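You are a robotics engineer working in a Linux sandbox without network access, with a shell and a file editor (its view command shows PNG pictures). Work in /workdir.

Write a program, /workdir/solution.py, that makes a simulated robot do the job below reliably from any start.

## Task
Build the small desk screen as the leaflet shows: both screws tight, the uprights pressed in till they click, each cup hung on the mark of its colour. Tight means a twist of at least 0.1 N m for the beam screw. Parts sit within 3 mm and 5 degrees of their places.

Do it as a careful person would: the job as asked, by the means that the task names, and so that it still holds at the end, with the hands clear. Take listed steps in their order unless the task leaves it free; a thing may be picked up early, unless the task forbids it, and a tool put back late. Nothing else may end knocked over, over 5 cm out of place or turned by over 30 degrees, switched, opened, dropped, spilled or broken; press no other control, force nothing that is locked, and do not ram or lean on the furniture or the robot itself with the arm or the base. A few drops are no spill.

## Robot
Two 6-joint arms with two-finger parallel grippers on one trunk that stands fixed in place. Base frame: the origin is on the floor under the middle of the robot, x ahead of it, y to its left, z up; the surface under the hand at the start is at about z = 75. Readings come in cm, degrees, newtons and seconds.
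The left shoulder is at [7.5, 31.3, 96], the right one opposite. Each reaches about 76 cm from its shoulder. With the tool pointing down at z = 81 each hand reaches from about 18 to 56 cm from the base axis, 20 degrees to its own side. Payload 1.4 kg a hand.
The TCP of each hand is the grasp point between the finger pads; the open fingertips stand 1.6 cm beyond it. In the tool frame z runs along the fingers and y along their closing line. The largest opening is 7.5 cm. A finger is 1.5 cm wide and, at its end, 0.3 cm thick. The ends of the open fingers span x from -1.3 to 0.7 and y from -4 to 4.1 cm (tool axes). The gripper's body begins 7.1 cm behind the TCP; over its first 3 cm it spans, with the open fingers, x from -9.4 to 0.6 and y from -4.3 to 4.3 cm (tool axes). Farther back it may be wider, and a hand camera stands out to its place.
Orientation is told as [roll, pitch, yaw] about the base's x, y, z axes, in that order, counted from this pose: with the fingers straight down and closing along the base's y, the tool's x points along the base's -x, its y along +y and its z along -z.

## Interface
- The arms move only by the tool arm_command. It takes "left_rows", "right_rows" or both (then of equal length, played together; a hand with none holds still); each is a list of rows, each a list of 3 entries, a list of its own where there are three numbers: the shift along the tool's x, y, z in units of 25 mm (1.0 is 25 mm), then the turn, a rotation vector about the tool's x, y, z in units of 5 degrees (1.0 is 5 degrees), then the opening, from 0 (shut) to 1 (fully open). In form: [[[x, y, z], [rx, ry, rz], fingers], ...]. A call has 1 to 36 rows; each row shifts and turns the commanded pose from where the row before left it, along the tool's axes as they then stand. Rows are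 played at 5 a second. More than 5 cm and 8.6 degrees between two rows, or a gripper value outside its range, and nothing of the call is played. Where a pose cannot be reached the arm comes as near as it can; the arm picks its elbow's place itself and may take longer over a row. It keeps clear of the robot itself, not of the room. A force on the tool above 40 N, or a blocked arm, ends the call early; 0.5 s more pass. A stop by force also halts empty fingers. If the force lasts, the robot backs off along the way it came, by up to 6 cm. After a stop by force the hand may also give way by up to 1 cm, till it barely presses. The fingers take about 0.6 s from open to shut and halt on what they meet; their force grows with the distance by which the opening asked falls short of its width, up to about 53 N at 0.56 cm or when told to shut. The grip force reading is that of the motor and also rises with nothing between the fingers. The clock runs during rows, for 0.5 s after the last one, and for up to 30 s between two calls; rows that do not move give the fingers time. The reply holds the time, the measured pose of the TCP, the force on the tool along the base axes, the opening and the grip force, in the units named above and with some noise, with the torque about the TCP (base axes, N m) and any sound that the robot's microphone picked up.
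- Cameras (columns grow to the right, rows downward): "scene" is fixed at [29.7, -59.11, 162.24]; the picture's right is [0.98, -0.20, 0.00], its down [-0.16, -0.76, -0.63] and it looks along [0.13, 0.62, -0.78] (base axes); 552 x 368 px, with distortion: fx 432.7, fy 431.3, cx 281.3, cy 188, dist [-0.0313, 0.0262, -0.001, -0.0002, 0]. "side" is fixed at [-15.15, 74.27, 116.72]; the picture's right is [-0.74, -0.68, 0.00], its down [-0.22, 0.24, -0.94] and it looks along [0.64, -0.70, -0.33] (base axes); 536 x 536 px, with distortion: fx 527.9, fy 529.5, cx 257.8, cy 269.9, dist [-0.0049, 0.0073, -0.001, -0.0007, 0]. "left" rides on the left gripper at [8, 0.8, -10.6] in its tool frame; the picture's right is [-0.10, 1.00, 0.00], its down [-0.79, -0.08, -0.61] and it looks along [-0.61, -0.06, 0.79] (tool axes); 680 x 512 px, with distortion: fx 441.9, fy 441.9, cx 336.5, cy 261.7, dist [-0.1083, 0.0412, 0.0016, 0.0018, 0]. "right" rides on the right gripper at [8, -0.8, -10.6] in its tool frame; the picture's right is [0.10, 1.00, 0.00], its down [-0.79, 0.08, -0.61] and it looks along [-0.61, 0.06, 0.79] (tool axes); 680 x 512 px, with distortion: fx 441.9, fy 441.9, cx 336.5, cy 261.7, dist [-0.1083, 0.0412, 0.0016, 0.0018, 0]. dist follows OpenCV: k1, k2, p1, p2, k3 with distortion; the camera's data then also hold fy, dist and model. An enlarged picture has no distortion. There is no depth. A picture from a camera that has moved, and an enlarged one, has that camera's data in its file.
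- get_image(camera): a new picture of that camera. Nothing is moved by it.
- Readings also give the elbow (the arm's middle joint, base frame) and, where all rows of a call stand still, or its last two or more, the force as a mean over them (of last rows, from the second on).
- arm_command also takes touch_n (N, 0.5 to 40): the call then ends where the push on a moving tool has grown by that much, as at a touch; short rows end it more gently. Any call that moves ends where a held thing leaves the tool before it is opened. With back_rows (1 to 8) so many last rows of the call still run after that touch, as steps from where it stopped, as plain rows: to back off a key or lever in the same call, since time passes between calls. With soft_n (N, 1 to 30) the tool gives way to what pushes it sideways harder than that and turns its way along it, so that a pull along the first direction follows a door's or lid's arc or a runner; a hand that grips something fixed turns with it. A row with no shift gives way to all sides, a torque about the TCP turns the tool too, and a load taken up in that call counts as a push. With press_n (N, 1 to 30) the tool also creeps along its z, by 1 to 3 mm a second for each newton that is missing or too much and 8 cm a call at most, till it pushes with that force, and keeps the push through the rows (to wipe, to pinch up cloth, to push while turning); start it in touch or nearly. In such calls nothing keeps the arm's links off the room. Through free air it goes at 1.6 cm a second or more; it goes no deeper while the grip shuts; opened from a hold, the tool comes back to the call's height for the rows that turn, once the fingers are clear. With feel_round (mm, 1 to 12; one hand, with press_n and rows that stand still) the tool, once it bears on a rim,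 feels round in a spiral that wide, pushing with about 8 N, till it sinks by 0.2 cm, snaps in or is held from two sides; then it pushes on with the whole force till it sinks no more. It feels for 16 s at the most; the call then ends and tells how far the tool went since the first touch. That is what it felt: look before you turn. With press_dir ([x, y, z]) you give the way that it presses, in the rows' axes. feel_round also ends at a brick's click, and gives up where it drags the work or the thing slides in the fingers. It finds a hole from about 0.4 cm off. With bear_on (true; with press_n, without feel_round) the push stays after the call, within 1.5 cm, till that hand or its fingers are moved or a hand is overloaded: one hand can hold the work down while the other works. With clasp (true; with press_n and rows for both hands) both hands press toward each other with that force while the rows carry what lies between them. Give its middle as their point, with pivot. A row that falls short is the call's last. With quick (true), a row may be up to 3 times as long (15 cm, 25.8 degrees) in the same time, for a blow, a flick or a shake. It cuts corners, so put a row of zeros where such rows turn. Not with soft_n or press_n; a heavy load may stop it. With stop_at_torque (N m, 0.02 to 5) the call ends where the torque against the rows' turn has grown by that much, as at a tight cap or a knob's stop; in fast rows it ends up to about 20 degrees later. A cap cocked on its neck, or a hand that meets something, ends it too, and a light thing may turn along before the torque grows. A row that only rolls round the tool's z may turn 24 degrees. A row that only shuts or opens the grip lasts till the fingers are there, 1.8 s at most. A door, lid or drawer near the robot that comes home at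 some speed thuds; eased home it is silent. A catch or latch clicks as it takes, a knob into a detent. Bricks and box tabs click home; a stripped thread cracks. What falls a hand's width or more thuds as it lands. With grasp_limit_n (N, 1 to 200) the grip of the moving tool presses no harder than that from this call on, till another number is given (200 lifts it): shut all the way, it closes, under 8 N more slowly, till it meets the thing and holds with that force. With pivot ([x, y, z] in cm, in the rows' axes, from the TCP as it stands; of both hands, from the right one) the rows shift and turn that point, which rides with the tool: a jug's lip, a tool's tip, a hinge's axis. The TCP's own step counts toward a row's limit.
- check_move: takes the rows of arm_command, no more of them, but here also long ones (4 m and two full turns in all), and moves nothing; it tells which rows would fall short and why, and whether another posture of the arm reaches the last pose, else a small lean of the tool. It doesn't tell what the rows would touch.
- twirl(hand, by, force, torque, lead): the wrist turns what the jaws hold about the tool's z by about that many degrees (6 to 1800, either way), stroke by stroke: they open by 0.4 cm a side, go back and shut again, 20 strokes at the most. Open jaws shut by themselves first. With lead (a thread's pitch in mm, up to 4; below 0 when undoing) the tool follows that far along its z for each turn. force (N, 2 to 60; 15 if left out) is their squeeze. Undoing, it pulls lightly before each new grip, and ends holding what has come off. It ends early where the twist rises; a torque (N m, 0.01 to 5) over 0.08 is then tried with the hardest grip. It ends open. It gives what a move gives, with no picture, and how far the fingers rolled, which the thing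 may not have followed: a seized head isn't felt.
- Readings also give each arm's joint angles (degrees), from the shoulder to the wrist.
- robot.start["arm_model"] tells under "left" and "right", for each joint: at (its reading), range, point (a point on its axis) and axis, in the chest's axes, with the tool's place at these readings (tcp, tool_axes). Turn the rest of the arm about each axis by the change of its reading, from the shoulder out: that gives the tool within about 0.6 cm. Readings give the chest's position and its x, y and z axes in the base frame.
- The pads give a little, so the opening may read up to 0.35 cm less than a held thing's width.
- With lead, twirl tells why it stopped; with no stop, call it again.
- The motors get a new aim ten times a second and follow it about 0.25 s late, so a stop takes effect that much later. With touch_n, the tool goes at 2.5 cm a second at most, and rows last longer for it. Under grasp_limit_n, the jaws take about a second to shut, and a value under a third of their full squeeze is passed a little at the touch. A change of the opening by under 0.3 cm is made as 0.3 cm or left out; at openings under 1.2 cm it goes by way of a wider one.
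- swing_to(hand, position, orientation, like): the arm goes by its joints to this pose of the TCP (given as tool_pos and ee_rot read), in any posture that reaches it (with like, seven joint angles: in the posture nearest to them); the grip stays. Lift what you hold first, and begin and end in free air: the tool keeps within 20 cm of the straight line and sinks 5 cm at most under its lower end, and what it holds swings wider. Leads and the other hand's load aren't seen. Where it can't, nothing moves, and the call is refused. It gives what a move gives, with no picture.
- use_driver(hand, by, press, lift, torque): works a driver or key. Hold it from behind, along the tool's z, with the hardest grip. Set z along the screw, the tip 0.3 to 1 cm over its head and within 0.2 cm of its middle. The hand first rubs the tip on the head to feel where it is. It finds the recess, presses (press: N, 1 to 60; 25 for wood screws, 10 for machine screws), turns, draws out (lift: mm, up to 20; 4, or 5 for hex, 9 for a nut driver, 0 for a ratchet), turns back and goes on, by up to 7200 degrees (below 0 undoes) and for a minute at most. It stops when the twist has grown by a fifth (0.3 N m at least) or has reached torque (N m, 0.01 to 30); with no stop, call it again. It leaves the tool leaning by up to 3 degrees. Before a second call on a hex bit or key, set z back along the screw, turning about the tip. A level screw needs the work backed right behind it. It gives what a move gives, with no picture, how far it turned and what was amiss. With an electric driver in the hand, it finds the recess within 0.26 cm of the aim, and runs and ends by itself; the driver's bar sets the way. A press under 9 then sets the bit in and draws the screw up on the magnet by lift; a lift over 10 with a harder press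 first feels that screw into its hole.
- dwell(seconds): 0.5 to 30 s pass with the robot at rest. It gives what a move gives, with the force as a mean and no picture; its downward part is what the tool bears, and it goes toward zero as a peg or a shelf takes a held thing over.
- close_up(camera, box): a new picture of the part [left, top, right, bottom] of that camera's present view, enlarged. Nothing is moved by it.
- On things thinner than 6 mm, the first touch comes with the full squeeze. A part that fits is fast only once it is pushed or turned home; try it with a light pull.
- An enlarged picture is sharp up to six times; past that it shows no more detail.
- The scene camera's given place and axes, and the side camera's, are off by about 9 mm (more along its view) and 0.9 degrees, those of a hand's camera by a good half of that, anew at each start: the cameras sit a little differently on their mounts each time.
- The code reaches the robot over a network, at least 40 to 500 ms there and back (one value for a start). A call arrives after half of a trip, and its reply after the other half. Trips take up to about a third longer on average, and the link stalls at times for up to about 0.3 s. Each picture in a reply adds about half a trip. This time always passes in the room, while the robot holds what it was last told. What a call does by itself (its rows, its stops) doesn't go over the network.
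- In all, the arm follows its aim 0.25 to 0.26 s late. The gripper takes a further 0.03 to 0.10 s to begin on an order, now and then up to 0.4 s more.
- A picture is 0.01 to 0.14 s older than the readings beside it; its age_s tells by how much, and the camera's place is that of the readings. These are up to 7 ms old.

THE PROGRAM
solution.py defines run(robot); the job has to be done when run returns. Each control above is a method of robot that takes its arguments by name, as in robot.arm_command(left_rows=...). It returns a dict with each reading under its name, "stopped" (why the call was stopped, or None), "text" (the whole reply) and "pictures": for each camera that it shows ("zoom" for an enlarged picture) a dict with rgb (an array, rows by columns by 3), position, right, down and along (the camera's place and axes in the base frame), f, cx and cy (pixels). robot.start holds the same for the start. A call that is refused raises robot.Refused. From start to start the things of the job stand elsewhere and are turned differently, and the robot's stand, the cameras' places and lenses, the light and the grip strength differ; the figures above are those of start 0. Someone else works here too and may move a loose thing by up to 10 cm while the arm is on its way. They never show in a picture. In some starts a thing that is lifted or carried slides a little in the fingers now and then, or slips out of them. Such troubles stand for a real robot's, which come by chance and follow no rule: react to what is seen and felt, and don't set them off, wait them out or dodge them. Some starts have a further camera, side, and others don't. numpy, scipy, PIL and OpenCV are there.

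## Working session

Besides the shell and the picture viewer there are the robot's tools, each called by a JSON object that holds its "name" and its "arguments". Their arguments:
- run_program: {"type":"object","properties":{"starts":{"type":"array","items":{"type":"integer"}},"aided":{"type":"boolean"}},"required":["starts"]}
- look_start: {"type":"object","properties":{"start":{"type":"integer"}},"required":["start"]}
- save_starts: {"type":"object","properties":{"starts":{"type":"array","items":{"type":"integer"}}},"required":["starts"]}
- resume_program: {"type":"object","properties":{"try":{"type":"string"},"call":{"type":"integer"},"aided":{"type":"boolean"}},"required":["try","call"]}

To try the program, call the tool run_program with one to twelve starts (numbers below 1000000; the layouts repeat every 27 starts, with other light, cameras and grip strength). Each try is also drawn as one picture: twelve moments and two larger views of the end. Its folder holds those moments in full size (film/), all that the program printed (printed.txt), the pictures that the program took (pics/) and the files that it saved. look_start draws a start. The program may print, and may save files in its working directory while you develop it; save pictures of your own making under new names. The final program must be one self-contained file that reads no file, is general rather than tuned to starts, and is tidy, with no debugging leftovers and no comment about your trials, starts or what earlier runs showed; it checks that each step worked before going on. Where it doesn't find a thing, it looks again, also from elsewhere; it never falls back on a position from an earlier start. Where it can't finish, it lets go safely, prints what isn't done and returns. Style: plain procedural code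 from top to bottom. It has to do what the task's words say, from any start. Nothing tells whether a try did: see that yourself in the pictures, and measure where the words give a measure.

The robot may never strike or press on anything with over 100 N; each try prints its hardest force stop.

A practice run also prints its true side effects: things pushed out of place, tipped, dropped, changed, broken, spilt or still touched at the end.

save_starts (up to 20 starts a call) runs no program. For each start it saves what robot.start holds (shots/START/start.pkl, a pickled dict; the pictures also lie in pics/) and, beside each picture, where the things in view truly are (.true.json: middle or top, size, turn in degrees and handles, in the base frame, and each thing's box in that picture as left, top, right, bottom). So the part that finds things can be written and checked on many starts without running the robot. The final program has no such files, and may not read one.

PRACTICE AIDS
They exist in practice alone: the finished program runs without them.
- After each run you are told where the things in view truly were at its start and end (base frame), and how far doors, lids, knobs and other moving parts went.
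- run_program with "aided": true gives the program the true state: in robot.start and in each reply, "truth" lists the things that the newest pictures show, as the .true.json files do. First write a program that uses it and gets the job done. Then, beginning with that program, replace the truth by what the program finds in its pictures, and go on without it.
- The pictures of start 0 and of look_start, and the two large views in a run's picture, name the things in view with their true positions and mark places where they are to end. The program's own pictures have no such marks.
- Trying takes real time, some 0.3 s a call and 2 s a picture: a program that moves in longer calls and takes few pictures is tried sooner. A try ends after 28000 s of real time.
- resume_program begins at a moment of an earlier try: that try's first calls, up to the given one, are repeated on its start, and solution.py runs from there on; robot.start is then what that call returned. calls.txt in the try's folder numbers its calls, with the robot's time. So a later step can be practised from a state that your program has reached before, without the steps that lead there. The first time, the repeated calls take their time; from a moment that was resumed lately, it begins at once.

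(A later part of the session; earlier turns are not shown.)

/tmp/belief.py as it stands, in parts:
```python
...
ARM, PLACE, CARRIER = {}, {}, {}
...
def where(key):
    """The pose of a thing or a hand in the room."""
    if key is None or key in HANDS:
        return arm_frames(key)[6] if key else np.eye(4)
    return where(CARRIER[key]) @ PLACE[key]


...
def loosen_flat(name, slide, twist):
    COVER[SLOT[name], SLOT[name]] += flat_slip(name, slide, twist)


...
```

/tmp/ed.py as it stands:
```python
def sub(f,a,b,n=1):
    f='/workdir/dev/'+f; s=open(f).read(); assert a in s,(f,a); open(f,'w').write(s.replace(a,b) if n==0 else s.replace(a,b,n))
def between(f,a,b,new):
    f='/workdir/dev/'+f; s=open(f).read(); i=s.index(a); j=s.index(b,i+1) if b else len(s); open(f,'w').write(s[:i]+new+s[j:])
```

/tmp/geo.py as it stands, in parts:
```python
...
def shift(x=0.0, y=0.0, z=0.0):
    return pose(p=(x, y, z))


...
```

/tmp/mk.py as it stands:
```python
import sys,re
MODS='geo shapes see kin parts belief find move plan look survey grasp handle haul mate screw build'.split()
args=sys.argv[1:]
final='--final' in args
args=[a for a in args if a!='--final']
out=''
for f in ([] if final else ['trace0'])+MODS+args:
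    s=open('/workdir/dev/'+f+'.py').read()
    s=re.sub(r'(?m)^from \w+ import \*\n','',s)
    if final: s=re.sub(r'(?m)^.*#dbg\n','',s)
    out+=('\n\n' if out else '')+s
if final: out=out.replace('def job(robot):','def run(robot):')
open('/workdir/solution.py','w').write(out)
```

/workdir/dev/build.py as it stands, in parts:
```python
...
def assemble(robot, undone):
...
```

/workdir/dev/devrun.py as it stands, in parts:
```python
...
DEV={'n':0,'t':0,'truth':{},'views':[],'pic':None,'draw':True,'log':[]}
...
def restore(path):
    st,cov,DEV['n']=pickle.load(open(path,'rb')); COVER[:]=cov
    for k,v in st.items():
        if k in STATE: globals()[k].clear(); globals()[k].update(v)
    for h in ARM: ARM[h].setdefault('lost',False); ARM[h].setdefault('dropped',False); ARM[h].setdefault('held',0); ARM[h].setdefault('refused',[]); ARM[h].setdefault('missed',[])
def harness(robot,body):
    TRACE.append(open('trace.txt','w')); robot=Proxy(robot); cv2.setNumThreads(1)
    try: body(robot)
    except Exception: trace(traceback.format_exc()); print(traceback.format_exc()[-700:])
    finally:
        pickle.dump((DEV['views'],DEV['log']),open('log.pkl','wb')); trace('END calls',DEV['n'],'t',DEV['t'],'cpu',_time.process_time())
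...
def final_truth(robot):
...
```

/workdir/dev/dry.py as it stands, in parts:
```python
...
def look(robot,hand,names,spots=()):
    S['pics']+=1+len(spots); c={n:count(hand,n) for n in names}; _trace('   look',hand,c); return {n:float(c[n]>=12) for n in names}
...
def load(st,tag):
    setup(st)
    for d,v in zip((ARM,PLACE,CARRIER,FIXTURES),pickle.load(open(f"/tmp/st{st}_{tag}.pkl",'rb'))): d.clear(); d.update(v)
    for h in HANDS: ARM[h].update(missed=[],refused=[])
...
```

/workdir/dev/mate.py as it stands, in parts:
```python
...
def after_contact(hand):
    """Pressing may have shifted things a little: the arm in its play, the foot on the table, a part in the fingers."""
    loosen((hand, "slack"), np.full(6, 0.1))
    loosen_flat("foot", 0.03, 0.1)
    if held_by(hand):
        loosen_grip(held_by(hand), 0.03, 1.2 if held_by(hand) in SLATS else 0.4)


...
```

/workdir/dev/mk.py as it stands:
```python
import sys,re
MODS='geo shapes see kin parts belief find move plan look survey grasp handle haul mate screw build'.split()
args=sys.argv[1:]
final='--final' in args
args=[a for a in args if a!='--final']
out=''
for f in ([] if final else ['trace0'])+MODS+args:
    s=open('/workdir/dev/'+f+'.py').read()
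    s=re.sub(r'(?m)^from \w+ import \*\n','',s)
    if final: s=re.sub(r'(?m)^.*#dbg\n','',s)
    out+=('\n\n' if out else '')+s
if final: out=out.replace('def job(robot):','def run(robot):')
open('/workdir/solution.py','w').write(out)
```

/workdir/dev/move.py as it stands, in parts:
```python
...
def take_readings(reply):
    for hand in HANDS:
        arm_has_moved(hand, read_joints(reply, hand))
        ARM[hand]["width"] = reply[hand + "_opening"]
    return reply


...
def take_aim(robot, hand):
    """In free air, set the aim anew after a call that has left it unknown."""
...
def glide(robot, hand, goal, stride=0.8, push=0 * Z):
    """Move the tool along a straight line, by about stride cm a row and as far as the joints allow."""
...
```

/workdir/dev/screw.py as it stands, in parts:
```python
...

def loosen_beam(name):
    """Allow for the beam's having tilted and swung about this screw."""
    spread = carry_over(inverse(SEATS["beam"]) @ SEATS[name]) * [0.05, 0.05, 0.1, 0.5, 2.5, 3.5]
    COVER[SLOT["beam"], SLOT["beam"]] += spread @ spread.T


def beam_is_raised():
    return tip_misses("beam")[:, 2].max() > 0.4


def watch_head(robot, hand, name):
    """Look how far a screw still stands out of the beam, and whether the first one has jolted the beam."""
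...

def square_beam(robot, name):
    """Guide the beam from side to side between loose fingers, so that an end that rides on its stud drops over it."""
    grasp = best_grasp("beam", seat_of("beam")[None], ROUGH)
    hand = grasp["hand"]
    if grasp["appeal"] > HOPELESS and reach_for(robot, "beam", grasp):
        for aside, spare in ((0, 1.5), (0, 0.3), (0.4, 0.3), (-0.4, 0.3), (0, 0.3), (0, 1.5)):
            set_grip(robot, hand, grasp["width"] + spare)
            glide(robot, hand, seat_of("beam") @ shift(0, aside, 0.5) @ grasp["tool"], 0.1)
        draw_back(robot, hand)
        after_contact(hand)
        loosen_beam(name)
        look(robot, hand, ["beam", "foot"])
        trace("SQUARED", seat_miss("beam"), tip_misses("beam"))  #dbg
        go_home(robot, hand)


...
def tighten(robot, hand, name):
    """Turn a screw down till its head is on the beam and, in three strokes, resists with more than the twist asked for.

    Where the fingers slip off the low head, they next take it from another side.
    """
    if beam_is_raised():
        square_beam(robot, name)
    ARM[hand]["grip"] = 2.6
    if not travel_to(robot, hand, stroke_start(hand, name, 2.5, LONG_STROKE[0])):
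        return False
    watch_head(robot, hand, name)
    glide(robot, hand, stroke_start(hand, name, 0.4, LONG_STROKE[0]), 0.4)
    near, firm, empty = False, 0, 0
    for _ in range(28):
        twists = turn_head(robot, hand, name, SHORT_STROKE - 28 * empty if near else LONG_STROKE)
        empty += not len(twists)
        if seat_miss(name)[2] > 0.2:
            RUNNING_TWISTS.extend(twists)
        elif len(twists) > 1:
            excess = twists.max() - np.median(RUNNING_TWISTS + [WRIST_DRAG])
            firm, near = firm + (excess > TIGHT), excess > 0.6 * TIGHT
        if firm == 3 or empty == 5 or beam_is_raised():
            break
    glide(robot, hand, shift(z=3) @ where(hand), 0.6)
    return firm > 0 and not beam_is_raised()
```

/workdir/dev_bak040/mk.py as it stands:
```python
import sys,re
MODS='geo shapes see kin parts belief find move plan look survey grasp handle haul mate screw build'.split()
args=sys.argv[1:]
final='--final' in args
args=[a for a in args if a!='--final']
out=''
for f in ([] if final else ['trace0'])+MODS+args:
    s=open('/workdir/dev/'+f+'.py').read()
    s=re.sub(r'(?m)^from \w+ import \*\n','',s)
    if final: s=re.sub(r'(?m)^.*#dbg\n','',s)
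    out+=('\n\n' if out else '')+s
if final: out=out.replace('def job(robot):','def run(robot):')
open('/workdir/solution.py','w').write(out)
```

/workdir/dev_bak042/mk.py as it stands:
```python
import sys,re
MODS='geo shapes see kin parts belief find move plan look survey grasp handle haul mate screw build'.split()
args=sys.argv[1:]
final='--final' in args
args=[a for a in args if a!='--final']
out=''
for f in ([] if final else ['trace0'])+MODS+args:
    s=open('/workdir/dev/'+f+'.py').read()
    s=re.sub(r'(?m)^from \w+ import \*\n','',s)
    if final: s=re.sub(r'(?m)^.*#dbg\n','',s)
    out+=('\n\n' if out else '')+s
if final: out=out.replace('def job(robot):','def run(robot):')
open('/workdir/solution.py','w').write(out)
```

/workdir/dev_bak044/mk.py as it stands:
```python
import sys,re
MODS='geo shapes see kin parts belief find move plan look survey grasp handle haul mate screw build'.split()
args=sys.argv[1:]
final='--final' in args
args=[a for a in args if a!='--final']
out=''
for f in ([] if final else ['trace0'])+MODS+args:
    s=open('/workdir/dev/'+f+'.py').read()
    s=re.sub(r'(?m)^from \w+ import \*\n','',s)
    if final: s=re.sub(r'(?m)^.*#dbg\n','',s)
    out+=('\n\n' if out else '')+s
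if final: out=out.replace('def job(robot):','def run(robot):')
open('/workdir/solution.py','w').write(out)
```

```bash
cd /workdir/dev && python3 - <<'E'
import pickle,numpy as np
v,log=pickle.load(open('../runs/044_start89/log.pkl','rb'))
for n,name,k,r,aim in log:
    if 530<=n<=552: print(n,name,r.get('time'),r.get('left_tool_pos'),r.get('left_ft_force'),r.get('left_ft_torque'),r.get('left_opening'),np.round(r.get('left_joint angles',[]),1),np.round(aim['left'],1),r.get('stopped'))
E
grep -h "force on the tool" ../runs/04[234]_start*/trace.txt | wc -l; for f in ../runs/04[234]_start*/trace.txt; do grep -H -A4 "force on the tool" $f | grep "force on\|STROKE\|BEAM" | cut -c1-150; done | head -60
```

```text
530 arm_command 920.5 [44.86, 10.54, 82.92] [-1.0, 0.8, -0.6] [0.01, 0.06, 0.0] 2.65 [ 26.5  42.6   0.   79.4  57.6 104.3  83.4] [-26.5  42.2  79.3  57.5  14.9  84. ] None
531 arm_command 921.5 [45.12, 10.57, 82.95] [2.0, -1.9, 0.3] [0.01, -0.05, 0.03] 2.65 [ 26.5  42.6   0.   79.5  57.2 104.9  83.8] [-26.5  42.5  79.3  56.8  15.2  84. ] None
532 arm_command 922.5 [45.09, 10.55, 82.89] [-4.2, 2.7, 1.3] [-0.1, -0.04, 0.0] 2.65 [ 26.6  42.7   0.   79.4  57.2 105.   83.8] [-26.4  42.4  79.3  57.6  14.3  83.4] None
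533 arm_command 923.7 [45.07, 10.56, 82.88] [-1.3, 0.9, 1.9] [-0.01, 0.0, 0.01] 0.92 [ 26.6  42.7   0.   79.4  57.3 105.   83.8] [-26.5  44.1  79.3  57.2  14.9  83.8] None
534 arm_command 926.5 [44.94, 10.63, 82.89] [-1.1, 0.4, 0.2] [0.09, -0.05, 0.04] 0.92 [26.5 42.8  0.  79.5 49.5 97.4 28.3] [-26.5  44.1  79.3  57.2  14.9  83.8] None
535 arm_command 929.6 [44.94, 10.88, 82.88] [-2.4, 0.1, 1.9] [0.13, -0.14, 0.08] 0.94 [ 26.5  42.9   0.   79.4  49.8  83.9 -27.9] [-26.6  43.6  79.8  48.7   6.6  27.4] None
536 arm_command 932.6 [45.07, 11.02, 82.88] [1.9, -1.4, 3.7] [0.15, 0.07, 0.07] 0.94 [ 26.5  42.8   0.   79.3  57.8  76.9 -83.5] [-26.5  43.7  79.9  50.4  -7.  -28.6] None
537 arm_command 933.8 [45.1, 11.0, 82.91] [-2.6, 1.1, 0.3] [-0.01, 0.05, 0.0] 0.94 [ 26.6  42.8   0.   79.2  57.9  76.9 -83.7] [-26.5  43.8  79.8  58.6 -13.9 -84.6] None
538 arm_command 935.0 [45.15, 11.01, 82.92] [-3.2, 0.8, -0.9] [-0.01, 0.02, 0.05] 2.65 [ 26.5  42.7   0.   79.2  57.9  76.9 -83.7] [-26.5  42.6  79.1  57.8 -13.1 -83.5] None
539 swing_to 935.8 [45.16, 10.98, 82.93] [1.2, -1.4, 0.2] [0.0, 0.03, 0.04] 2.65 [ 26.5  42.7   0.   79.2  57.8  76.9 -83.7] [-26.5  42.6  79.1  57.8 -13.1 -83.5] None
540 arm_command 941.5 [45.16, 10.56, 82.94] [-0.8, 0.1, -0.8] [-0.03, 0.01, -0.05] 2.65 [ 26.6  42.7   0.   79.2  57.2 105.1  83.2] [-26.5  42.6  79.   57.8 -13.1 -83.7] None
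541 swing_to 942.3 [45.17, 10.55, 82.95] [1.2, -1.1, 0.5] [0.0, -0.01, 0.03] 2.65 [ 26.6  42.7   0.   79.3  57.2 105.1  83.3] [-26.5  42.6  79.   57.3  15.3  84. ] None
542 get_image None None None None None [] [-26.6  42.6  79.1  57.2  15.1  83.2] None
543 close_up None None None None None [] [-26.6  42.6  79.1  57.2  15.1  83.2] None
544 arm_command 944.4 [45.1, 10.53, 82.88] [-2.5, 1.9, 0.3] [-0.03, 0.01, 0.02] 2.65 [ 26.6  42.8   0.   79.3  57.2 105.1  83.2] [-26.6  42.6  79.1  57.2  15.1  83.2] None
545 arm_command 945.6 [45.06, 10.57, 82.89] [-2.8, 2.4, 1.8] [-0.04, 0.04, 0.0] 0.94 [ 26.6  42.8   0.   79.2  57.4 105.1  83.2] [-26.6  44.2  79.1  57.2  15.1  83.3] None
546 arm_command 947.3 [45.52, 10.62, 83.16] [0.1, 0.5, 2.8] [0.05, 0.09, -0.08] 0.94 [ 26.4  42.4   0.   79.3  54.  104.6  68.1] [-26.6  44.2  79.1  57.2  15.1  83.3] stopped in row 6 (left hand): the force on the tool passed its limit at 40 N (the readings are from after the stop); the commanded pose is now the measured one
547 arm_command 948.5 [45.52, 10.63, 83.17] [-1.4, 0.5, -0.5] [0.01, 0.04, -0.04] 0.94 [ 26.4  42.3   0.   79.3  54.3 104.8  69.8] [-26.4  42.2  79.1  54.   14.6  68.1] None
548 arm_command 949.7 [45.39, 10.75, 83.17] [0.0, 1.2, -0.3] [-0.01, -0.04, -0.07] 2.54 [ 26.4  42.4   0.   79.3  54.7 104.8  69.8] [-26.4  42.2  79.1  54.   14.6  68.1] None
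549 swing_to 950.5 [45.4, 10.78, 83.17] [-1.2, 1.4, -0.3] [0.01, -0.02, 0.02] 2.54 [ 26.4  42.4   0.   79.3  54.7 104.8  69.8] [-26.4  42.2  79.1  54.   14.6  68.1] None
550 arm_command 952.4 [45.36, 10.79, 83.17] [-1.3, 0.4, -0.8] [-0.03, 0.0, 0.01] 2.54 [ 26.3  42.3   0.   79.3  57.2 105.5  83.5] [-26.4  42.2  79.1  54.7  14.8  69.8] None
551 swing_to 953.2 [45.37, 10.8, 83.17] [1.4, -0.6, 0.0] [0.0, 0.03, 0.0] 2.54 [ 26.3  42.3   0.   79.3  57.1 105.5  83.4] [-26.4  42.2  79.1  57.1  15.7  84. ] None
552 get_image None None None None None [] [-26.3  42.2  79.2  57.2  15.5  83.5] None
19
../runs/042_start40/trace.txt:REPLY 901 arm_command stopped in row 1 (left hand): the force on the tool passed its limit at 40 N (the readings are fro
../runs/042_start40/trace.txt:STOPPED left stopped in row 1 (left hand): the force on the tool passed its limit at 40 N (the readings are from after t
../runs/042_start40/trace.txt-STROKE h 0.03 ((80.40 75.00) (80.40 66.00)) w 0.00 [] head [0.45 0.14 2.07]
../runs/042_start42/trace.txt:REPLY 722 arm_command stopped in row 2 (left hand): the force on the tool passed its limit at 40 N (the readings are fro
../runs/042_start42/trace.txt:STOPPED left stopped in row 2 (left hand): the force on the tool passed its limit at 40 N (the readings are from after t
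../runs/042_start42/trace.txt-STROKE h -0.01 ((80.40 94.00)) w 0.00 [] head [0.42 0.06 2.28]
../runs/042_start44/trace.txt:REPLY 746 arm_command stopped in row 2 (left hand): the force on the tool passed its limit at 40 N (the readings are fro
../runs/042_start44/trace.txt:STOPPED left stopped in row 2 (left hand): the force on the tool passed its limit at 40 N (the readings are from after t
../runs/042_start44/trace.txt-STROKE h 0.05 ((80.40 13.00)) w 0.00 [] head [0.18 -0.00 2.07]
../runs/042_start55/trace.txt:REPLY 537 arm_command stopped in row 7 (left hand): the force on the tool passed its limit at 40 N (the readings are fro
../runs/042_start55/trace.txt:STOPPED left stopped in row 7 (left hand): the force on the tool passed its limit at 40 N (the readings are from after t
../runs/042_start55/trace.txt-STROKE h 0.31 ((80.70 -57.00)) w 0.93 [-0.03] head [0.65 0.26 1.98]
../runs/043_start60/trace.txt:REPLY 815 arm_command stopped in row 2 (left hand): the force on the tool passed its limit at 40 N (the readings are fro
../runs/043_start60/trace.txt:STOPPED left stopped in row 2 (left hand): the force on the tool passed its limit at 40 N (the readings are from after t
../runs/043_start60/trace.txt-STROKE h 0.47 ((80.80 -42.00)) w 0.97 [] head [0.28 0.19 1.98]
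../runs/043_start63/trace.txt:REPLY 634 arm_command stopped in row 1 (left hand): the force on the tool passed its limit at 40 N (the readings are fro
../runs/043_start63/trace.txt:STOPPED left stopped in row 1 (left hand): the force on the tool passed its limit at 40 N (the readings are from after t
../runs/043_start63/trace.txt-STROKE h 0.36 ((80.70 -22.00)) w 2.58 [] head [0.18 -0.19 1.78]
../runs/043_start67/trace.txt:REPLY 596 arm_command stopped in row 26 (left hand): the force on the tool passed its limit at 42 N (the readings are fr
../runs/043_start67/trace.txt:STOPPED left stopped in row 26 (left hand): the force on the tool passed its limit at 42 N (the readings are from after 
../runs/044_start82/trace.txt:REPLY 473 swing_to stopped (right hand): the force on the tool passed its limit at 40 N (the readings are from after the
../runs/044_start84/trace.txt:REPLY 192 arm_command stopped in row 2 (right hand): the force on the tool passed its limit at 40 N (the readings are fr
../runs/044_start84/trace.txt:STOPPED right stopped in row 2 (right hand): the force on the tool passed its limit at 40 N (the readings are from after
../runs/044_start89/trace.txt:REPLY 546 arm_command stopped in row 6 (left hand): the force on the tool passed its limit at 40 N (the readings are fro
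../runs/044_start89/trace.txt:STOPPED left stopped in row 6 (left hand): the force on the tool passed its limit at 40 N (the readings are from after t
../runs/044_start89/trace.txt-STROKE h 0.50 ((80.80 -49.00)) w 0.94 [-0.08] head [0.67 0.25 1.88]
```

```bash
cd /workdir/dev && grep -B14 -A8 "REPLY 473" ../runs/044_start82/trace.txt | grep -v "follow" | cut -c1-200; echo; grep -B12 -A10 "REPLY 192" ../runs/044_start84/trace.txt | grep -v "follow" | cut -c1-200; echo; grep -B10 -A8 "REPLY 596" ../runs/043_start67/trace.txt | grep -v "follow" | cut -c1-200; cat plan.py
```

```text
ENTER beam 0 1.00 [0.08 0.04 0.04 0.08 0.08 0.30] [0.08 0.06 0.17 0.92 -0.72 0.11]
CHECKPOINT entered_beam call 465 t 779.60 cpu 102.01
  track right 3 miss [-0.14 -0.24 0.32 -0.23 0.34 -0.02] beam [0.00 -0.31 -0.16 0.06 0.04 -0.00]
LOWER [0.00 -0.04 -0.06 -0.13 0.12 -0.05]
  SHOW 467 right 2 t 784.10
  watch right beam (0.99 1.00) [0.03 -0.05 -0.05 -0.18 -0.03 -0.12] sd [0.05 0.02 0.05 0.24 0.21 0.10]
  SHOW 469 left 3 t 784.10
  watch left beam (0.91 0.93) [0.04 -0.04 -0.04 -0.28 -0.00 -0.13] sd [0.02 0.02 0.03 0.14 0.09 0.09]
  travel left [35.00 0.00 105.00 65.00 0.00 0.00] corners 2
  track left 18 miss [-0.15 -0.21 0.06 -0.09 -0.21 0.12]
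REPLY 473 swing_to stopped (right hand): the force on the tool passed its limit at 40 N (the readings are from after the stop); the commanded pose is now the measured one
  track right 8 miss [0.04 1.64 -0.65 1.17 -0.00 0.00]
  travel right [-35.00 0.00 105.00 65.00 0.00 0.00] corners 2
  track right 27 miss [1.26 -0.32 -1.32 1.52 -1.92 -0.71]
  viewpoint left [38.59 1.55 79.40] 30 [31.90 22.48 105.80] 0.89 1.00
  travel left [7.52 18.32 123.99 44.54 -60.19 74.06] corners 2
  track left 19 miss [0.13 0.37 0.12 0.16 0.61 -0.29]

  way 8 0 3 0.00
  travel right [31.17 56.97 52.50 74.64 -0.24 -56.91] corners 3
  track right 15 miss [0.14 -0.09 -0.72 0.44 -0.33 0.12]
  SHOW 188 right 1 t 376.60
  is there foot 0.90
  track right 7 miss [0.26 -0.24 -0.42 0.40 -0.09 0.02]
  SHOW 190 right 1 t 379.60
  is there foot 0.93
  track right 6 miss [0.07 -0.53 0.28 -0.30 -0.08 0.15]
   settle right [0.01 -0.15 0.40 0.39 0.34 0.14]
REPLY 192 arm_command stopped in row 2 (right hand): the force on the tool passed its limit at 40 N (the readings are from after the stop); the commanded pose is now the measured one
STOPPED right stopped in row 2 (right hand): the force on the tool passed its limit at 40 N (the readings are from after the stop); the commanded pose is now the measured one
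    pulse right [0.00 0.45 0.00 -0.04 -0.37 -0.14] got [0.09 1.17 -0.01 -0.28 -0.41 -0.04] thr [1.00 1.57 1.00 0.63 0.90 0.72]
   settle right [-0.06 0.08 -0.47 -0.40 0.08 0.13]
    pulse right [0.00 -0.45 0.00 0.31 0.24 -0.00] got [-0.00 -0.29 -0.02 0.47 0.22 0.01] thr [1.00 1.34 1.00 0.50 1.13 0.72]
   settle right [-0.11 0.15 -0.29 -0.54 -0.02 0.13]
    pulse right [0.00 -0.37 0.00 -0.21 0.03 -0.14] got [0.06 -0.07 -0.09 0.00 0.00 -0.09] thr [1.00 1.42 1.00 0.78 1.17 0.78]
   settle right [-0.08 0.11 -0.21 -0.44 0.06 0.13]
    pulse right [0.00 -0.27 0.00 -0.17 0.03 -0.05] got [0.02 -0.06 0.01 -0.08 0.06 -0.10] thr [1.00 1.51 1.00 0.92 1.14 0.72]
   settle right [-0.08 0.07 -0.16 -0.35 0.05 0.04]
    pulse right [0.00 -0.21 0.00 -0.08 -0.26 -0.00] got [-0.13 -0.08 0.01 -0.08 -0.30 0.04] thr [1.00 1.59 1.00 0.92 0.85 0.72]

  SHOW 585 left 2 t 1037.60
   settle left [0.05 -0.09 0.06 -1.12 -0.36 0.61]
    pulse left [0.00 0.00 0.00 -0.26 -0.37 0.05] got [-0.04 -0.05 0.03 -0.20 -0.39 -0.01] thr [1.09 1.45 1.00 0.97 1.07 0.77]
   settle left [0.02 -0.01 0.02 -0.89 -0.29 0.62]
  track left 8 miss [0.06 0.15 -0.03 0.28 0.15 0.09]
  track left 9 miss [0.02 0.13 -0.14 0.23 0.58 -0.13]
  track left 8 miss [-0.03 0.00 -0.21 -0.04 0.26 0.11]
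STROKE h 0.18 ((80.50 -154.00)) w 0.94 [0.04 -0.02 0.07] head [-0.03 0.04 1.77]
REPLY 596 arm_command stopped in row 26 (left hand): the force on the tool passed its limit at 42 N (the readings are from after the stop); the commanded pose is now the measured one
STOPPED left stopped in row 26 (left hand): the force on the tool passed its limit at 42 N (the readings are from after the stop); the commanded pose is now the measured one
  track left 22 miss [0.35 -1.12 -0.29 -1.34 0.54 -7.14]
  SHOW 598 left 2 t 1061.00
   settle left [-0.20 -0.37 -0.82 -2.32 0.53 7.89]
    pulse left [-0.45 0.45 0.19 -0.45 -0.45 0.45] got [-0.34 0.65 0.44 -0.65 -0.42 0.51] thr [1.23 1.30 0.92 0.75 1.10 0.71]
from move import *
# ---------------------------------------------------------------- keeping clear

FIXTURES = {}
SEARCHES = [(2.5, 8), (2.5, 14), (1.6, 8), (1.6, 14), (1.6, 28), (0.8, 10), (0.8, 20), (0.8, 30)]
HOME = np.array([0, 0, 105, 65, 0, 0])


def outer_points(name):
    """Points on a thing's edges, about a centimetre apart."""
    points = SHAPES[name]["edges"][:, :3]
    return points[np.unique((points / 1.2).round(), axis=0, return_index=True)[1]]


def thing_distance(points, T, solids):
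    """Distance of each point from a group of solids; far points get their distance from the box round it."""
    local = apply(inverse(T), points)
    low, high = np.min([solid[0] for solid in solids], 0), np.max([solid[1] for solid in solids], 0)
    distance = solid_distance(local, low, high, ())
    near = distance < 4
    distance[near] = np.min([solid_distance(local[near], *solid) for solid in solids], 0)
    return distance


def sphere_distance(points, centres, radii):
    flat = points.reshape(-1, 3)
    squares = (flat * flat).sum(1)[:, None] - 2 * flat @ centres.T + (centres * centres).sum(1)
    return (np.sqrt(np.maximum(squares, 0)) - radii).min(1).reshape(points.shape[:-1])


def surroundings(hand, skip=()):
    """What a hand has to keep clear of, as (pose, solids)."""
    groups = [(np.eye(4), [solid]) for key, solid in FURNITURE.items() if key not in skip]
    groups += [group for key, group in FIXTURES.items() if key not in skip]
    return groups + [(where(name), SHAPES[name]["solids"]) for name in PLACE if name not in skip and not (hand and CARRIER[name] == hand)]


def clearance(hand, reads, width, groups, load=None, others=None):
    """For each set of readings, how near the arm and its load (points in the tool's axes) come to anything, its own links included."""
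    frames = arm_frames(hand, reads)
    points, radii = body_spheres(frames, width)
    nearest = (np.linalg.norm(points[:, 30:50, None] - points[:, None, -4:], axis=-1) - radii[30:50, None] - radii[-4:]).min((1, 2)) - 1
    for refused in ARM[hand]["refused"]:
        nearest = np.minimum(nearest, joint_distance(reads, refused) / 2 - 2)
    if load is not None:
        load = load @ frames[6][:, :3, :3].transpose(0, 2, 1) + frames[6][:, None, :3, 3]
        nearest = np.minimum(nearest, (np.linalg.norm(load[:, ::3, None] - points[:, None, -11:], axis=-1) - radii[-11:]).min((1, 2)))
        points, radii = np.concatenate([points, load], 1), np.r_[radii, np.zeros(load.shape[1])]
    other = OTHER[hand]
    for read in [ARM[other]["read"]] if others is None else others:
        centres, sizes = body_spheres(arm_frames(other, read), ARM[other]["width"])
        nearest = np.minimum(nearest, (sphere_distance(points, centres[::2], sizes[::2] + 1) - radii).min(1))
    for T, solids in groups:
        nearest = np.minimum(nearest, (thing_distance(points, T, solids) - radii).min(1))
    return nearest


def load_points(hand):
    name = held_by(hand)
    return apply(PLACE[name], outer_points(name)) if name else None


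def joint_distance(a, b):
    return np.linalg.norm((a - b) * [0.8, 0.7, 0.6, 0.45, 0.45, 0.45], axis=-1)


def way_points(hand, start, goal, spread, count=300):
    """Joint readings scattered about the straight way between two: some with the arm folded otherwise, most with the tool shifted."""
    reads = start + np.clip(RANDOM.uniform(-0.15, 1.15, (count, 1)), 0, 1) * (goal - start)
    steps, some = RANDOM.normal(size=(count, 6)) * RANDOM.uniform(0.3, 1, (count, 1)) * spread, count * spread // 40
    folded = reads + steps + RANDOM.uniform(0, 1.1, (count, 1)) * (HOME - reads) * [0, 1, 1, 1, 1, 0]
    tools = arm_frames(hand, reads)[6]
    tools[:, :3, 3] += np.c_[steps[:, :2], 1.2 * abs(steps[:, 2])]
    tools[:, :3, :3] = Rotation.from_rotvec(steps[:, 3:] * [0.5, 0.5, 2], degrees=True).as_matrix() @ tools[:, :3, :3]
    ends = arm_frames(hand, np.array([start, goal]))[6]
    exits = [shift(z=up) @ end @ shift(z=-back) for end in ends for up in (0, 4, 9, 15) for back in (0, 4, 9)]
    shifted, room = reading_for(hand, np.vstack([exits, tools[some:]]))
    return np.vstack([shifted[room > 1], np.clip(folded[:some], LOWEST + [4, 4, 25, 4, 4, 4], HIGHEST - 4)])


def find_way(hand, goal, margin, spread):
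    """Corners of a path in joint space that keeps a margin from everything, save near its two ends, and keeps a load low."""
    start, groups, load = ARM[hand]["read"], surroundings(hand), load_points(hand)
    width = max(ARM[hand]["width"], ARM[hand]["grip"])
    ends = clearance(hand, np.array([start, goal]), width, groups, load) - 0.2

    def free(reads):
        needed = np.minimum(ends[0] + margin / 20 * joint_distance(reads, start), ends[1] + margin / 20 * joint_distance(reads, goal))
        return clearance(hand, reads, width, groups, load) >= np.minimum(needed, margin)

    def passable(a, b):
        reads = np.linspace(a, b, 3 + int(joint_distance(a, b) / 1.5))
        return free(reads[2::4]).all() and free(reads).all()

    def cut_corners(nodes):
        corner = next(k for k in range(len(nodes) - 1, 0, -1) if k == 1 or passable(nodes[0], nodes[k]))
        return [nodes[0]] + (cut_corners(nodes[corner:]) if corner < len(nodes) - 1 else [nodes[corner]])

    trace("  margin", margin, ends) if margin < 2 else 0  #dbg
    if passable(start, goal):
        return [start, goal]
    nodes = way_points(hand, start, goal, spread)
    nodes = np.vstack([start, goal, nodes[free(nodes)]])
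    lengths, heights = joint_distance(nodes[:, None], nodes[None]), arm_frames(hand, nodes)[6][:, 2, 3]
    above = np.maximum(heights - heights[:2].max(), 0) * (load is not None)
    near = lengths.argsort(1).argsort(1) < np.where(np.arange(len(nodes)) < 2, 100, 14)[:, None]
    a, b = np.nonzero(np.triu(near | near.T, 1))
    for part in (0.5, 0.2, 0.8):
        clear = free(nodes[a] + part * (nodes[b] - nodes[a]))
        a, b = a[clear], b[clear]
    cost, passed = np.full(lengths.shape, np.inf), set()
    cost[a, b] = cost[b, a] = (lengths[a, b] + 3) * (1 + (above[a] + above[b]) / 16)
    for _ in range(100):
        totals, before = dijkstra(cost, indices=0, return_predecessors=True)
        if np.isinf(totals[1]):
            break
        way = [1]
        while way[0]:
            way.insert(0, before[way[0]])
        for a, b in set(zip(way, way[1:])) - passed:
            passed.add((a, b))
            if not passable(nodes[a], nodes[b]):
                cost[a, b] = cost[b, a] = np.inf
        if np.isfinite(cost[way[:-1], way[1:]]).all():
            trace("  way", spread, _, len(way), above[way].max())  #dbg
            return cut_corners(nodes[way])
    return None


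def travel(robot, hand, goal):
    """Go through free air to these joint readings; tells whether the arm got there."""
    if ARM[hand]["lost"]:
        take_aim(robot, hand)
    corners = next((way for way in (find_way(hand, goal, *search) for search in SEARCHES) if way is not None), None)
    trace("  travel", hand, goal, "corners", None if corners is None else len(corners))  #dbg
    if corners is None:
        return False
    reads = []
    for a, b in zip(corners, corners[1:]):
        part = np.linspace(0, 1, 4 + int(joint_distance(a, b) / (2.2 if held_by(hand) else 3.2)))[1:, None]
        reads += list(a + (b - a) * (part - 0.8 * np.sin(2 * np.pi * part) / (2 * np.pi)))
    stopped = track(robot, hand, reads)["stopped"]
    take_aim(robot, hand)
    return not stopped


def travel_to(robot, hand, tool):
    """Go through free air to this pose of the tool, if it is within reach."""
    goal, room = reading_for(hand, tool)
    trace("OUT OF REACH", hand, goal, room) if room < 0 else 0  #dbg
    return room > 0 and travel(robot, hand, goal)
```

```bash
cd /workdir/dev && PYTHONPATH=. python3 - <<'E'
import ed
ed.sub('screw.py','def square_beam(robot, name):','def square_beam(robot, name, sweep):')
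ed.sub('screw.py','((0, 1.5), (0, 0.3), (0.4, 0.3), (-0.4, 0.3), (0, 0.3), (0, 1.5))','((0, 1.5), (0, 0.3), (sweep, 0.3), (-sweep, 0.3), (0, 0.3), (0, 1.5))')
ed.sub('screw.py','''        loosen_beam(name)
        look(robot, hand, ["beam", "foot"])
''','''        loosen_flat("foot", sweep / 4, sweep)
        look(robot, hand, ["foot"])
        loosen_beam(name)
        look(robot, hand, ["beam", "foot"])
''')
ed.sub('screw.py','''    if beam_is_raised():
        square_beam(robot, name)
''','''    for sweep in (0.5, 0.8, 1.1):
        if beam_is_raised():
            square_beam(robot, name, sweep)
''')
E
cat > x5.py <<'E'
def body(robot):
    restore('/workdir/runs/044_start89/cp_in_screw 1.pkl'); DEV['n']=551
    take_readings(robot.start); ARM['left']['grip']=2.6; take_aim(robot,'left'); after_contact('left')
    watch_head(robot,'left','screw 1')
    glide(robot,'left',shift(z=3)@where('left'),0.6)
    assemble(robot,['screw 1']); final_truth(robot)
def run(robot): harness(robot,body)
E
python3 mk.py devrun x5; cat belief.py | sed -n 1,188p
```

```text
from parts import *
# ---------------------------------------------------------------- what the robot believes
# One Kalman filter holds the errors of both arms and the place of every thing. A place is told
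# in the axes of the thing's carrier: the room (None), a hand, or another thing.

PLAY = np.array([0.16, 0.04, 0.03, 0.04, 0.11, 0.1])
SLACK = np.array([0.1, 0.05, 0.06, 0.09, 0.09, 0.09])
ARM_DOUBT = {"offset": [0.3, 0.5, 0.5, 1.8, 1.8, 2.2], "base": [0.9, 0.4, 0.2, 0.2, 0.45, 0.1],
             "mount": [0.36, 0.36, 0.48, 0.3, 0.3, 0.3], "slack": SLACK}
KEYS = [(hand, part) for hand in HANDS for part in ARM_DOUBT] + list(SHAPES) + ["group"]
SLOT = {key: slice(6 * i, 6 * i + 6) for i, key in enumerate(KEYS)}
COVER = np.zeros((6 * len(KEYS), 6 * len(KEYS)))
ARM, PLACE, CARRIER = {}, {}, {}
RANDOM = np.random.default_rng(1)


def read_joints(reply, hand):
    """The joint angles of a reply, sharpened by its finer reading of the tool's pose."""
    roll, pitch, yaw = reply[hand + "_ee_rot"]
    tool = pose(turn(Z, yaw) @ turn(Y, pitch) @ turn(X, roll) @ DOWN, reply[hand + "_tool_pos"])
    q, side = reply[hand + "_joint angles"], SIDE[hand]
    angles = np.array([-side * q[0], q[1], q[3], q[4], side * (q[5] - 90), side * q[6]])
    frames = link_frames(hand, angles)
    rates, weight = joint_rates(frames, frames[6]), 1 / np.repeat([0.012, 0.05], 3) ** 2
    return angles + np.linalg.solve(rates.T @ (rates * weight[:, None]) + np.eye(6) / 0.04 ** 2, rates.T @ (weight * gap(frames[6], tool)))


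def joint_rates(frames, T):
    """How frame T moves, in its own axes, for one degree of each joint."""
    return np.array([carry_over(inverse(T) @ frame)[:, 3 + axis] for frame, axis in zip(frames, AXES)]).T


def begin_belief(reply):
    COVER[:] = 0
    PLACE.clear()
    CARRIER.clear()
    for hand in HANDS:
        ARM[hand] = {"read": read_joints(reply, hand), "width": reply[hand + "_opening"], "play": np.zeros(6),
                     "offset": np.array([0, 0.3, -0.15, 0, 0, 0]), "slack": np.zeros(6),
                     "base": nudge(np.array([0, 0, -0.17, 0, -1, 0])), "mount": camera_mount(hand)}
        for part, doubt in ARM_DOUBT.items():
            loosen((hand, part), doubt)


def arm_base(hand):
    return shift(*BASE[hand]) @ ARM[hand]["base"] @ shift(*-BASE[hand])


def arm_frames(hand, read=None):
    """Where the links and the tool truly are at these joint readings."""
    arm = ARM[hand]
    read = arm["read"] if read is None else read
    frames = link_frames(hand, read + arm["offset"] + arm["slack"] + arm["play"] + sag(hand, read))
    return [arm_base(hand) @ frame for frame in frames]


def reading_for(hand, T):
    """The joint readings at which the tool truly is at T, and the degrees of room that the joints have there."""
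    arm = ARM[hand]
    angles, stretch = joints_for(hand, inverse(arm_base(hand)) @ T)
    angles = angles - arm["offset"] - arm["slack"] - arm["play"]
    read = angles - sag(hand, angles - sag(hand, angles))
    return read, np.minimum(np.minimum(read - LOWEST, HIGHEST - read).min(-1), 15 * stretch)


def arm_has_moved(hand, read):
    """Take a new reading; the links lag in their play, and what was learnt of this posture fades."""
    arm, slot = ARM[hand], SLOT[hand, "slack"]
    change = read - arm["read"]
    arm["read"], arm["play"] = read, np.clip(arm["play"] - change, -PLAY, PLAY)
    kept = np.exp(-abs(change).max() / 10 - np.minimum(abs(change), 0.5) * 10 * PLAY)
    arm["slack"] = arm["slack"] * kept
    COVER[slot] *= kept[:, None]
    COVER[:, slot] *= kept
    loosen((hand, "slack"), SLACK * np.sqrt(1 - kept ** 2))


def where(key):
    """The pose of a thing or a hand in the room."""
    if key is None or key in HANDS:
        return arm_frames(key)[6] if key else np.eye(4)
    return where(CARRIER[key]) @ PLACE[key]


def camera_pose(hand):
    return where(hand) @ ARM[hand]["mount"]


def error_rates(key):
    """How a thing or a hand moves, in the room's axes, with each of the filter's errors."""
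    rates = np.zeros((6, len(COVER)))
    if key in HANDS:
        rates[:, SLOT[key, "offset"]] = rates[:, SLOT[key, "slack"]] = joint_rates(arm_frames(key), np.eye(4))
        rates[:, SLOT[key, "base"]] = carry_over(shift(*BASE[key]) @ ARM[key]["base"])
    elif key:
        rates = error_rates(CARRIER[key])
        rates[:, SLOT[key]] = carry_over(where(key))
    return rates


def relative_rates(name, carrier):
    return carry_over(inverse(where(name))) @ (error_rates(name) - error_rates(carrier))


def loosen(key, doubt):
    COVER[SLOT[key], SLOT[key]] += np.diag(np.square(doubt))


def loosen_arms(degrees):
    for hand in HANDS:
        loosen((hand, "slack"), np.full(6, degrees))


def flat_slip(name, slide, twist):
    """The covariance of a thing's sliding and turning on what it stands on."""
    spread = np.kron(np.eye(2), where(name)[:3, :3].T) * [slide, slide, 0.01, 0.02, 0.02, twist]
    return spread @ spread.T


def grip_slip(name, slide, twist):
    """The covariance of a thing's sliding and turning between the fingers."""
    spread = carry_over(inverse(PLACE[name])) * [slide, slide / 5, slide, twist / 3, twist, twist / 5]
    return spread @ spread.T


def loosen_flat(name, slide, twist):
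    COVER[SLOT[name], SLOT[name]] += flat_slip(name, slide, twist)


def loosen_grip(name, slide, twist):
    COVER[SLOT[name], SLOT[name]] += grip_slip(name, slide, twist)


def forget(name):
    COVER[SLOT[name]] = COVER[:, SLOT[name]] = 0
    PLACE.pop(name, None)
    CARRIER.pop(name, None)


def believe(name, carrier, place, doubt):
    forget(name)
    PLACE[name], CARRIER[name] = place, carrier
    loosen(name, doubt)


def attach(name, carrier):
    """From now on the thing rides with another carrier."""
    rates = relative_rates(name, carrier)
    PLACE[name], CARRIER[name] = inverse(where(carrier)) @ where(name), carrier
    COVER[SLOT[name]] = rates @ COVER
    COVER[:, SLOT[name]] = COVER @ rates.T


def relabel(name, likeness):
    """Give a thing other axes, in which it looks the same."""
    rates, PLACE[name] = carry_over(inverse(likeness)), PLACE[name] @ likeness
    COVER[SLOT[name]] = rates @ COVER[SLOT[name]]
    COVER[:, SLOT[name]] = COVER[:, SLOT[name]] @ rates.T


def learn(rates, matrix, vector):
    """Take in a measurement, given as information about the motion that these rates describe."""
    spread = COVER @ rates.T
    gain = spread @ np.linalg.inv(np.eye(6) + matrix @ rates @ spread)
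    change = gain @ vector
    COVER[:] -= gain @ matrix @ spread.T
    COVER[:] = (COVER + COVER.T) / 2
    for name in PLACE:
        PLACE[name] = PLACE[name] @ nudge(change[SLOT[name]])
    for hand, arm in ARM.items():
        for part in ("offset", "slack"):
            arm[part] = arm[part] + change[SLOT[hand, part]]
        for part in ("base", "mount"):
            arm[part] = arm[part] @ nudge(change[SLOT[hand, part]])


def suppose(name, carrier, place, doubt):
    """Take in that a thing is near this place on a carrier, as its fit or its support demands."""
    matrix = np.diag(1 / np.square(doubt))
    learn(relative_rates(name, carrier), matrix, matrix @ gap(where(name), where(carrier) @ place))


def riders_of(name):
    return {other: PLACE[other] for other in PLACE if CARRIER[other] == name}


def held_by(hand):
    return next(iter(riders_of(hand)), None)
```

{"name": "resume_program", "arguments": {"try": "044_start89", "call": 551, "aided": true}}

```text
start 89: the program ran to its end; ended at 1442 s after 294 calls; force stops 2, the hardest at 40 N; side effects: none; picture: runs/045_start89/film.png
truly, at the start (base frame, cm): screen foot middle [61.5, 7.0, 77.4], turned -90.0 degrees; round spacer middle [62.2, 32.3, 76.5], turned 158.0 degrees; round spacer middle [67.6, 44.8, 76.5], turned 157.0 degrees; short beam middle [42.0, -9.9, 76.2], turned -95.0 degrees; felt slat middle [35.3, 30.0, 77.8], turned -82.0 degrees; felt slat middle [39.1, 30.5, 77.8], turned -82.0 degrees; felt slat middle [31.5, 29.4, 77.8], turned -82.0 degrees; top rail middle [32.8, -17.3, 75.7], turned -84.0 degrees; pen cup middle [51.3, -13.6, 79.4], turned -94.0 degrees; clip cup middle [51.4, -22.8, 77.7], turned -89.0 degrees; note cup middle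 [53.6, -34.5, 78.4], turned -97.0 degrees; grooved upright middle [51.4, 42.4, 84.5], turned -87.0 degrees; beam screw middle [49.2, 28.7, 77.2], turned -177.0 degrees; grooved upright middle [51.7, 36.4, 84.5], turned -87.0 degrees; slat rest middle [35.3, 30.0, 76.0], turned -82.0 degrees; fittings block middle [50.3, 36.1, 76.1], turned -87.0 degrees
truly, at the end (base frame, cm): screen foot middle [38.1, 3.8, 77.4], turned -138.0 degrees; round spacer middle [45.5, 10.5, 77.3], turned 23.0 degrees; round spacer middle [30.8, -2.9, 77.3], turned -18.0 degrees; short beam middle [38.1, 3.8, 80.0], turned 42.0 degrees; felt slat middle [35.2, 30.1, 77.8], turned -82.0 degrees; felt slat middle [38.9, 31.0, 77.8], turned -83.0 degrees; felt slat middle [31.4, 29.6, 77.8], turned -82.0 degrees; top rail middle [39.2, -37.6, 75.7], turned 146.0 degrees; pen cup middle [38.8, -24.3, 79.4], turned -147.0 degrees; clip cup middle [51.4, -22.8, 77.7], turned -89.0 degrees; note cup middle [53.6, -34.5, 78.4], turned -97.0 degrees; grooved upright middle [51.4, 42.4, 84.5], turned -87.0 degrees; beam screw middle [45.5, 10.5, 80.4], turned 33.0 degrees; grooved upright middle [51.7, 36.4, 84.5], turned -87.0 degrees; slat rest middle [35.2, 30.1, 76.0], turned -83.0 degrees; fittings block middle [50.3, 36.1, 76.1], turned -87.0 degrees
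```

```bash
cd /workdir/dev; grep "STROKE\|PUT\|BEAM\|SQUARED\|REPLY\|CHECKP\|travel\|Trace" ../runs/045_start89/trace.txt | cut -c1-200
```

```text
BEAM DOUBT [0.03 -0.36 0.61 0.11 -2.75 -2.21] [0.05 0.03 0.14 0.02 -0.74 1.09]
  travel left [-43.79 34.14 88.41 58.46 -2.33 -94.03] corners 3
SQUARED [-0.02 -0.34 0.55 0.18 -2.31 -2.10] [-0.01 0.03 0.15 -0.04 -0.71 0.96]
  travel left [35.00 0.00 105.00 65.00 0.00 0.00] corners 2
  travel left [-43.88 34.73 87.61 58.57 -1.88 -93.88] corners 2
SQUARED [-0.09 -0.08 0.09 0.30 0.22 -0.25] [-0.09 -0.04 0.13 -0.09 -0.12 0.05]
  travel left [35.00 0.00 105.00 65.00 0.00 0.00] corners 2
  travel left [-26.05 41.72 74.71 62.88 14.82 84.00] corners 2
STROKE h 0.44 ((80.80 144.00)) w 0.94 [0.04 0.10 0.06] head [0.20 -0.10 1.66]
STROKE h 0.41 ((80.80 -24.00)) w 0.94 [0.01 0.08 0.08] head [0.09 -0.08 1.70]
STROKE h 0.36 ((80.70 174.00)) w 0.94 [0.05 0.07 0.10] head [0.14 -0.05 1.69]
REPLY 667 arm_command stopped in row 7 (left hand): the force on the tool passed its limit at 40 N (the readings are from after the stop); the commanded pose is now the measured one
STROKE h 0.38 ((80.70 149.00)) w 0.90 [-0.02] head [0.41 0.17 1.96]
BEAM DOUBT [0.06 0.25 0.27 -0.24 -1.61 1.44] [0.06 0.00 -0.01 0.05 0.50 0.55]
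STROKE h 0.35 ((80.70 -15.00)) w 0.94 [0.08 0.00 0.08] head [0.06 -0.13 1.84]
PUT screw 1 False ((screw 1 [-0.57 -0.47 0.04] -0.00 0))
  travel left [-44.37 37.04 84.67 59.57 -1.23 -90.22] corners 3
SQUARED [0.07 -0.01 -0.05 -0.19 0.55 -0.40] [0.07 0.05 0.05 0.07 -0.08 -0.15]
  travel left [35.00 0.00 105.00 65.00 0.00 0.00] corners 2
  travel left [-26.31 41.54 75.23 62.54 14.82 84.00] corners 2
STROKE h 0.25 ((80.60 177.00)) w 0.94 [0.06 0.06 0.05] head [-0.00 -0.22 1.70]
STROKE h 0.22 ((80.60 8.00)) w 0.94 [0.06 0.05 0.05] head [0.00 -0.14 1.70]
STROKE h 0.17 ((80.50 -159.00)) w 0.94 [0.06 0.10 0.10] head [-0.05 -0.12 1.70]
STROKE h 0.12 ((80.50 37.00)) w 0.92 [0.06 0.06 0.05] head [-0.09 -0.08 1.72]
STROKE h 0.08 ((80.40 -133.00)) w 0.90 [0.07 0.05 0.09] head [-0.08 -0.08 1.72]
STROKE h 0.04 ((80.40 75.00)) w 0.92 [0.05 0.09 0.32] head [-0.10 -0.08 1.70]
STROKE h 0.06 ((80.40 34.00)) w 0.90 [0.23 0.29 0.34] head [0.09 -0.12 1.74]
STROKE h 0.05 ((80.40 33.00)) w 0.90 [0.22 0.25 0.31] head [0.00 -0.16 1.78]
PUT screw 1 True ((screw 1 [-0.37 -0.54 0.04] 0.00 0))
CHECKPOINT done_screw 1 call 842 t 1441.10 cpu 26.72
```

```bash
cd /workdir/dev && python3 mk.py --final && cd .. && python3 -m py_compile solution.py && wc solution.py && grep -n "trace\|show(\|checkpoint\|truth\|open(\|pickle\|keep_view\|DEV" solution.py; python3 - <<'E'
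import ast,builtins
src=open('/workdir/solution.py').read(); tree=ast.parse(src)
top=set()
for n in tree.body:
    if isinstance(n,ast.FunctionDef): 
        if n.name in top: print('dup',n.name)
        top.add(n.name)
    elif isinstance(n,(ast.Import,ast.ImportFrom)):
        for a in n.names: top.add((a.asname or a.name).split('.')[0])
    else:
        for m in ast.walk(n):
            if isinstance(m,ast.Name) and isinstance(m.ctx,ast.Store): top.add(m.id)
used=set()
for n in tree.body:
    loc=set()
    for m in ast.walk(n):
        if isinstance(m,ast.Name) and isinstance(m.ctx,ast.Store): loc.add(m.id)
        if isinstance(m,ast.arg): loc.add(m.arg)
        if isinstance(m,ast.FunctionDef): loc.add(m.name)
        if isinstance(m,ast.ExceptHandler) and m.name: loc.add(m.name)
    loads={m.id for m in ast.walk(n) if isinstance(m,ast.Name) and isinstance(m.ctx,ast.Load)}
    for x in loads:
        if x not in loc and x not in top and not hasattr(builtins,x): print('undefined',x,getattr(n,'name',''))
    used|=loads-({n.name} if isinstance(n,ast.FunctionDef) else set())
    if isinstance(n,ast.FunctionDef):
        un=loc-loads-{n.name,'_'}
        if un: print('unused local',n.name,un)
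print('unused top',top-used)
print(max(len(l) for l in src.split('\n')))
E
```

```text
  2625  17278 129931 solution.py
30:    sine, cosine = np.linalg.norm(v), (np.trace(R) - 1) / 2
1676:        dislike = dislike + 4 * ((np.linalg.norm(apart[:, :3, 3], axis=1) < 3) & (np.trace(apart, 0, 1, 2) > 3.9))
unused top {'run'}
152
```

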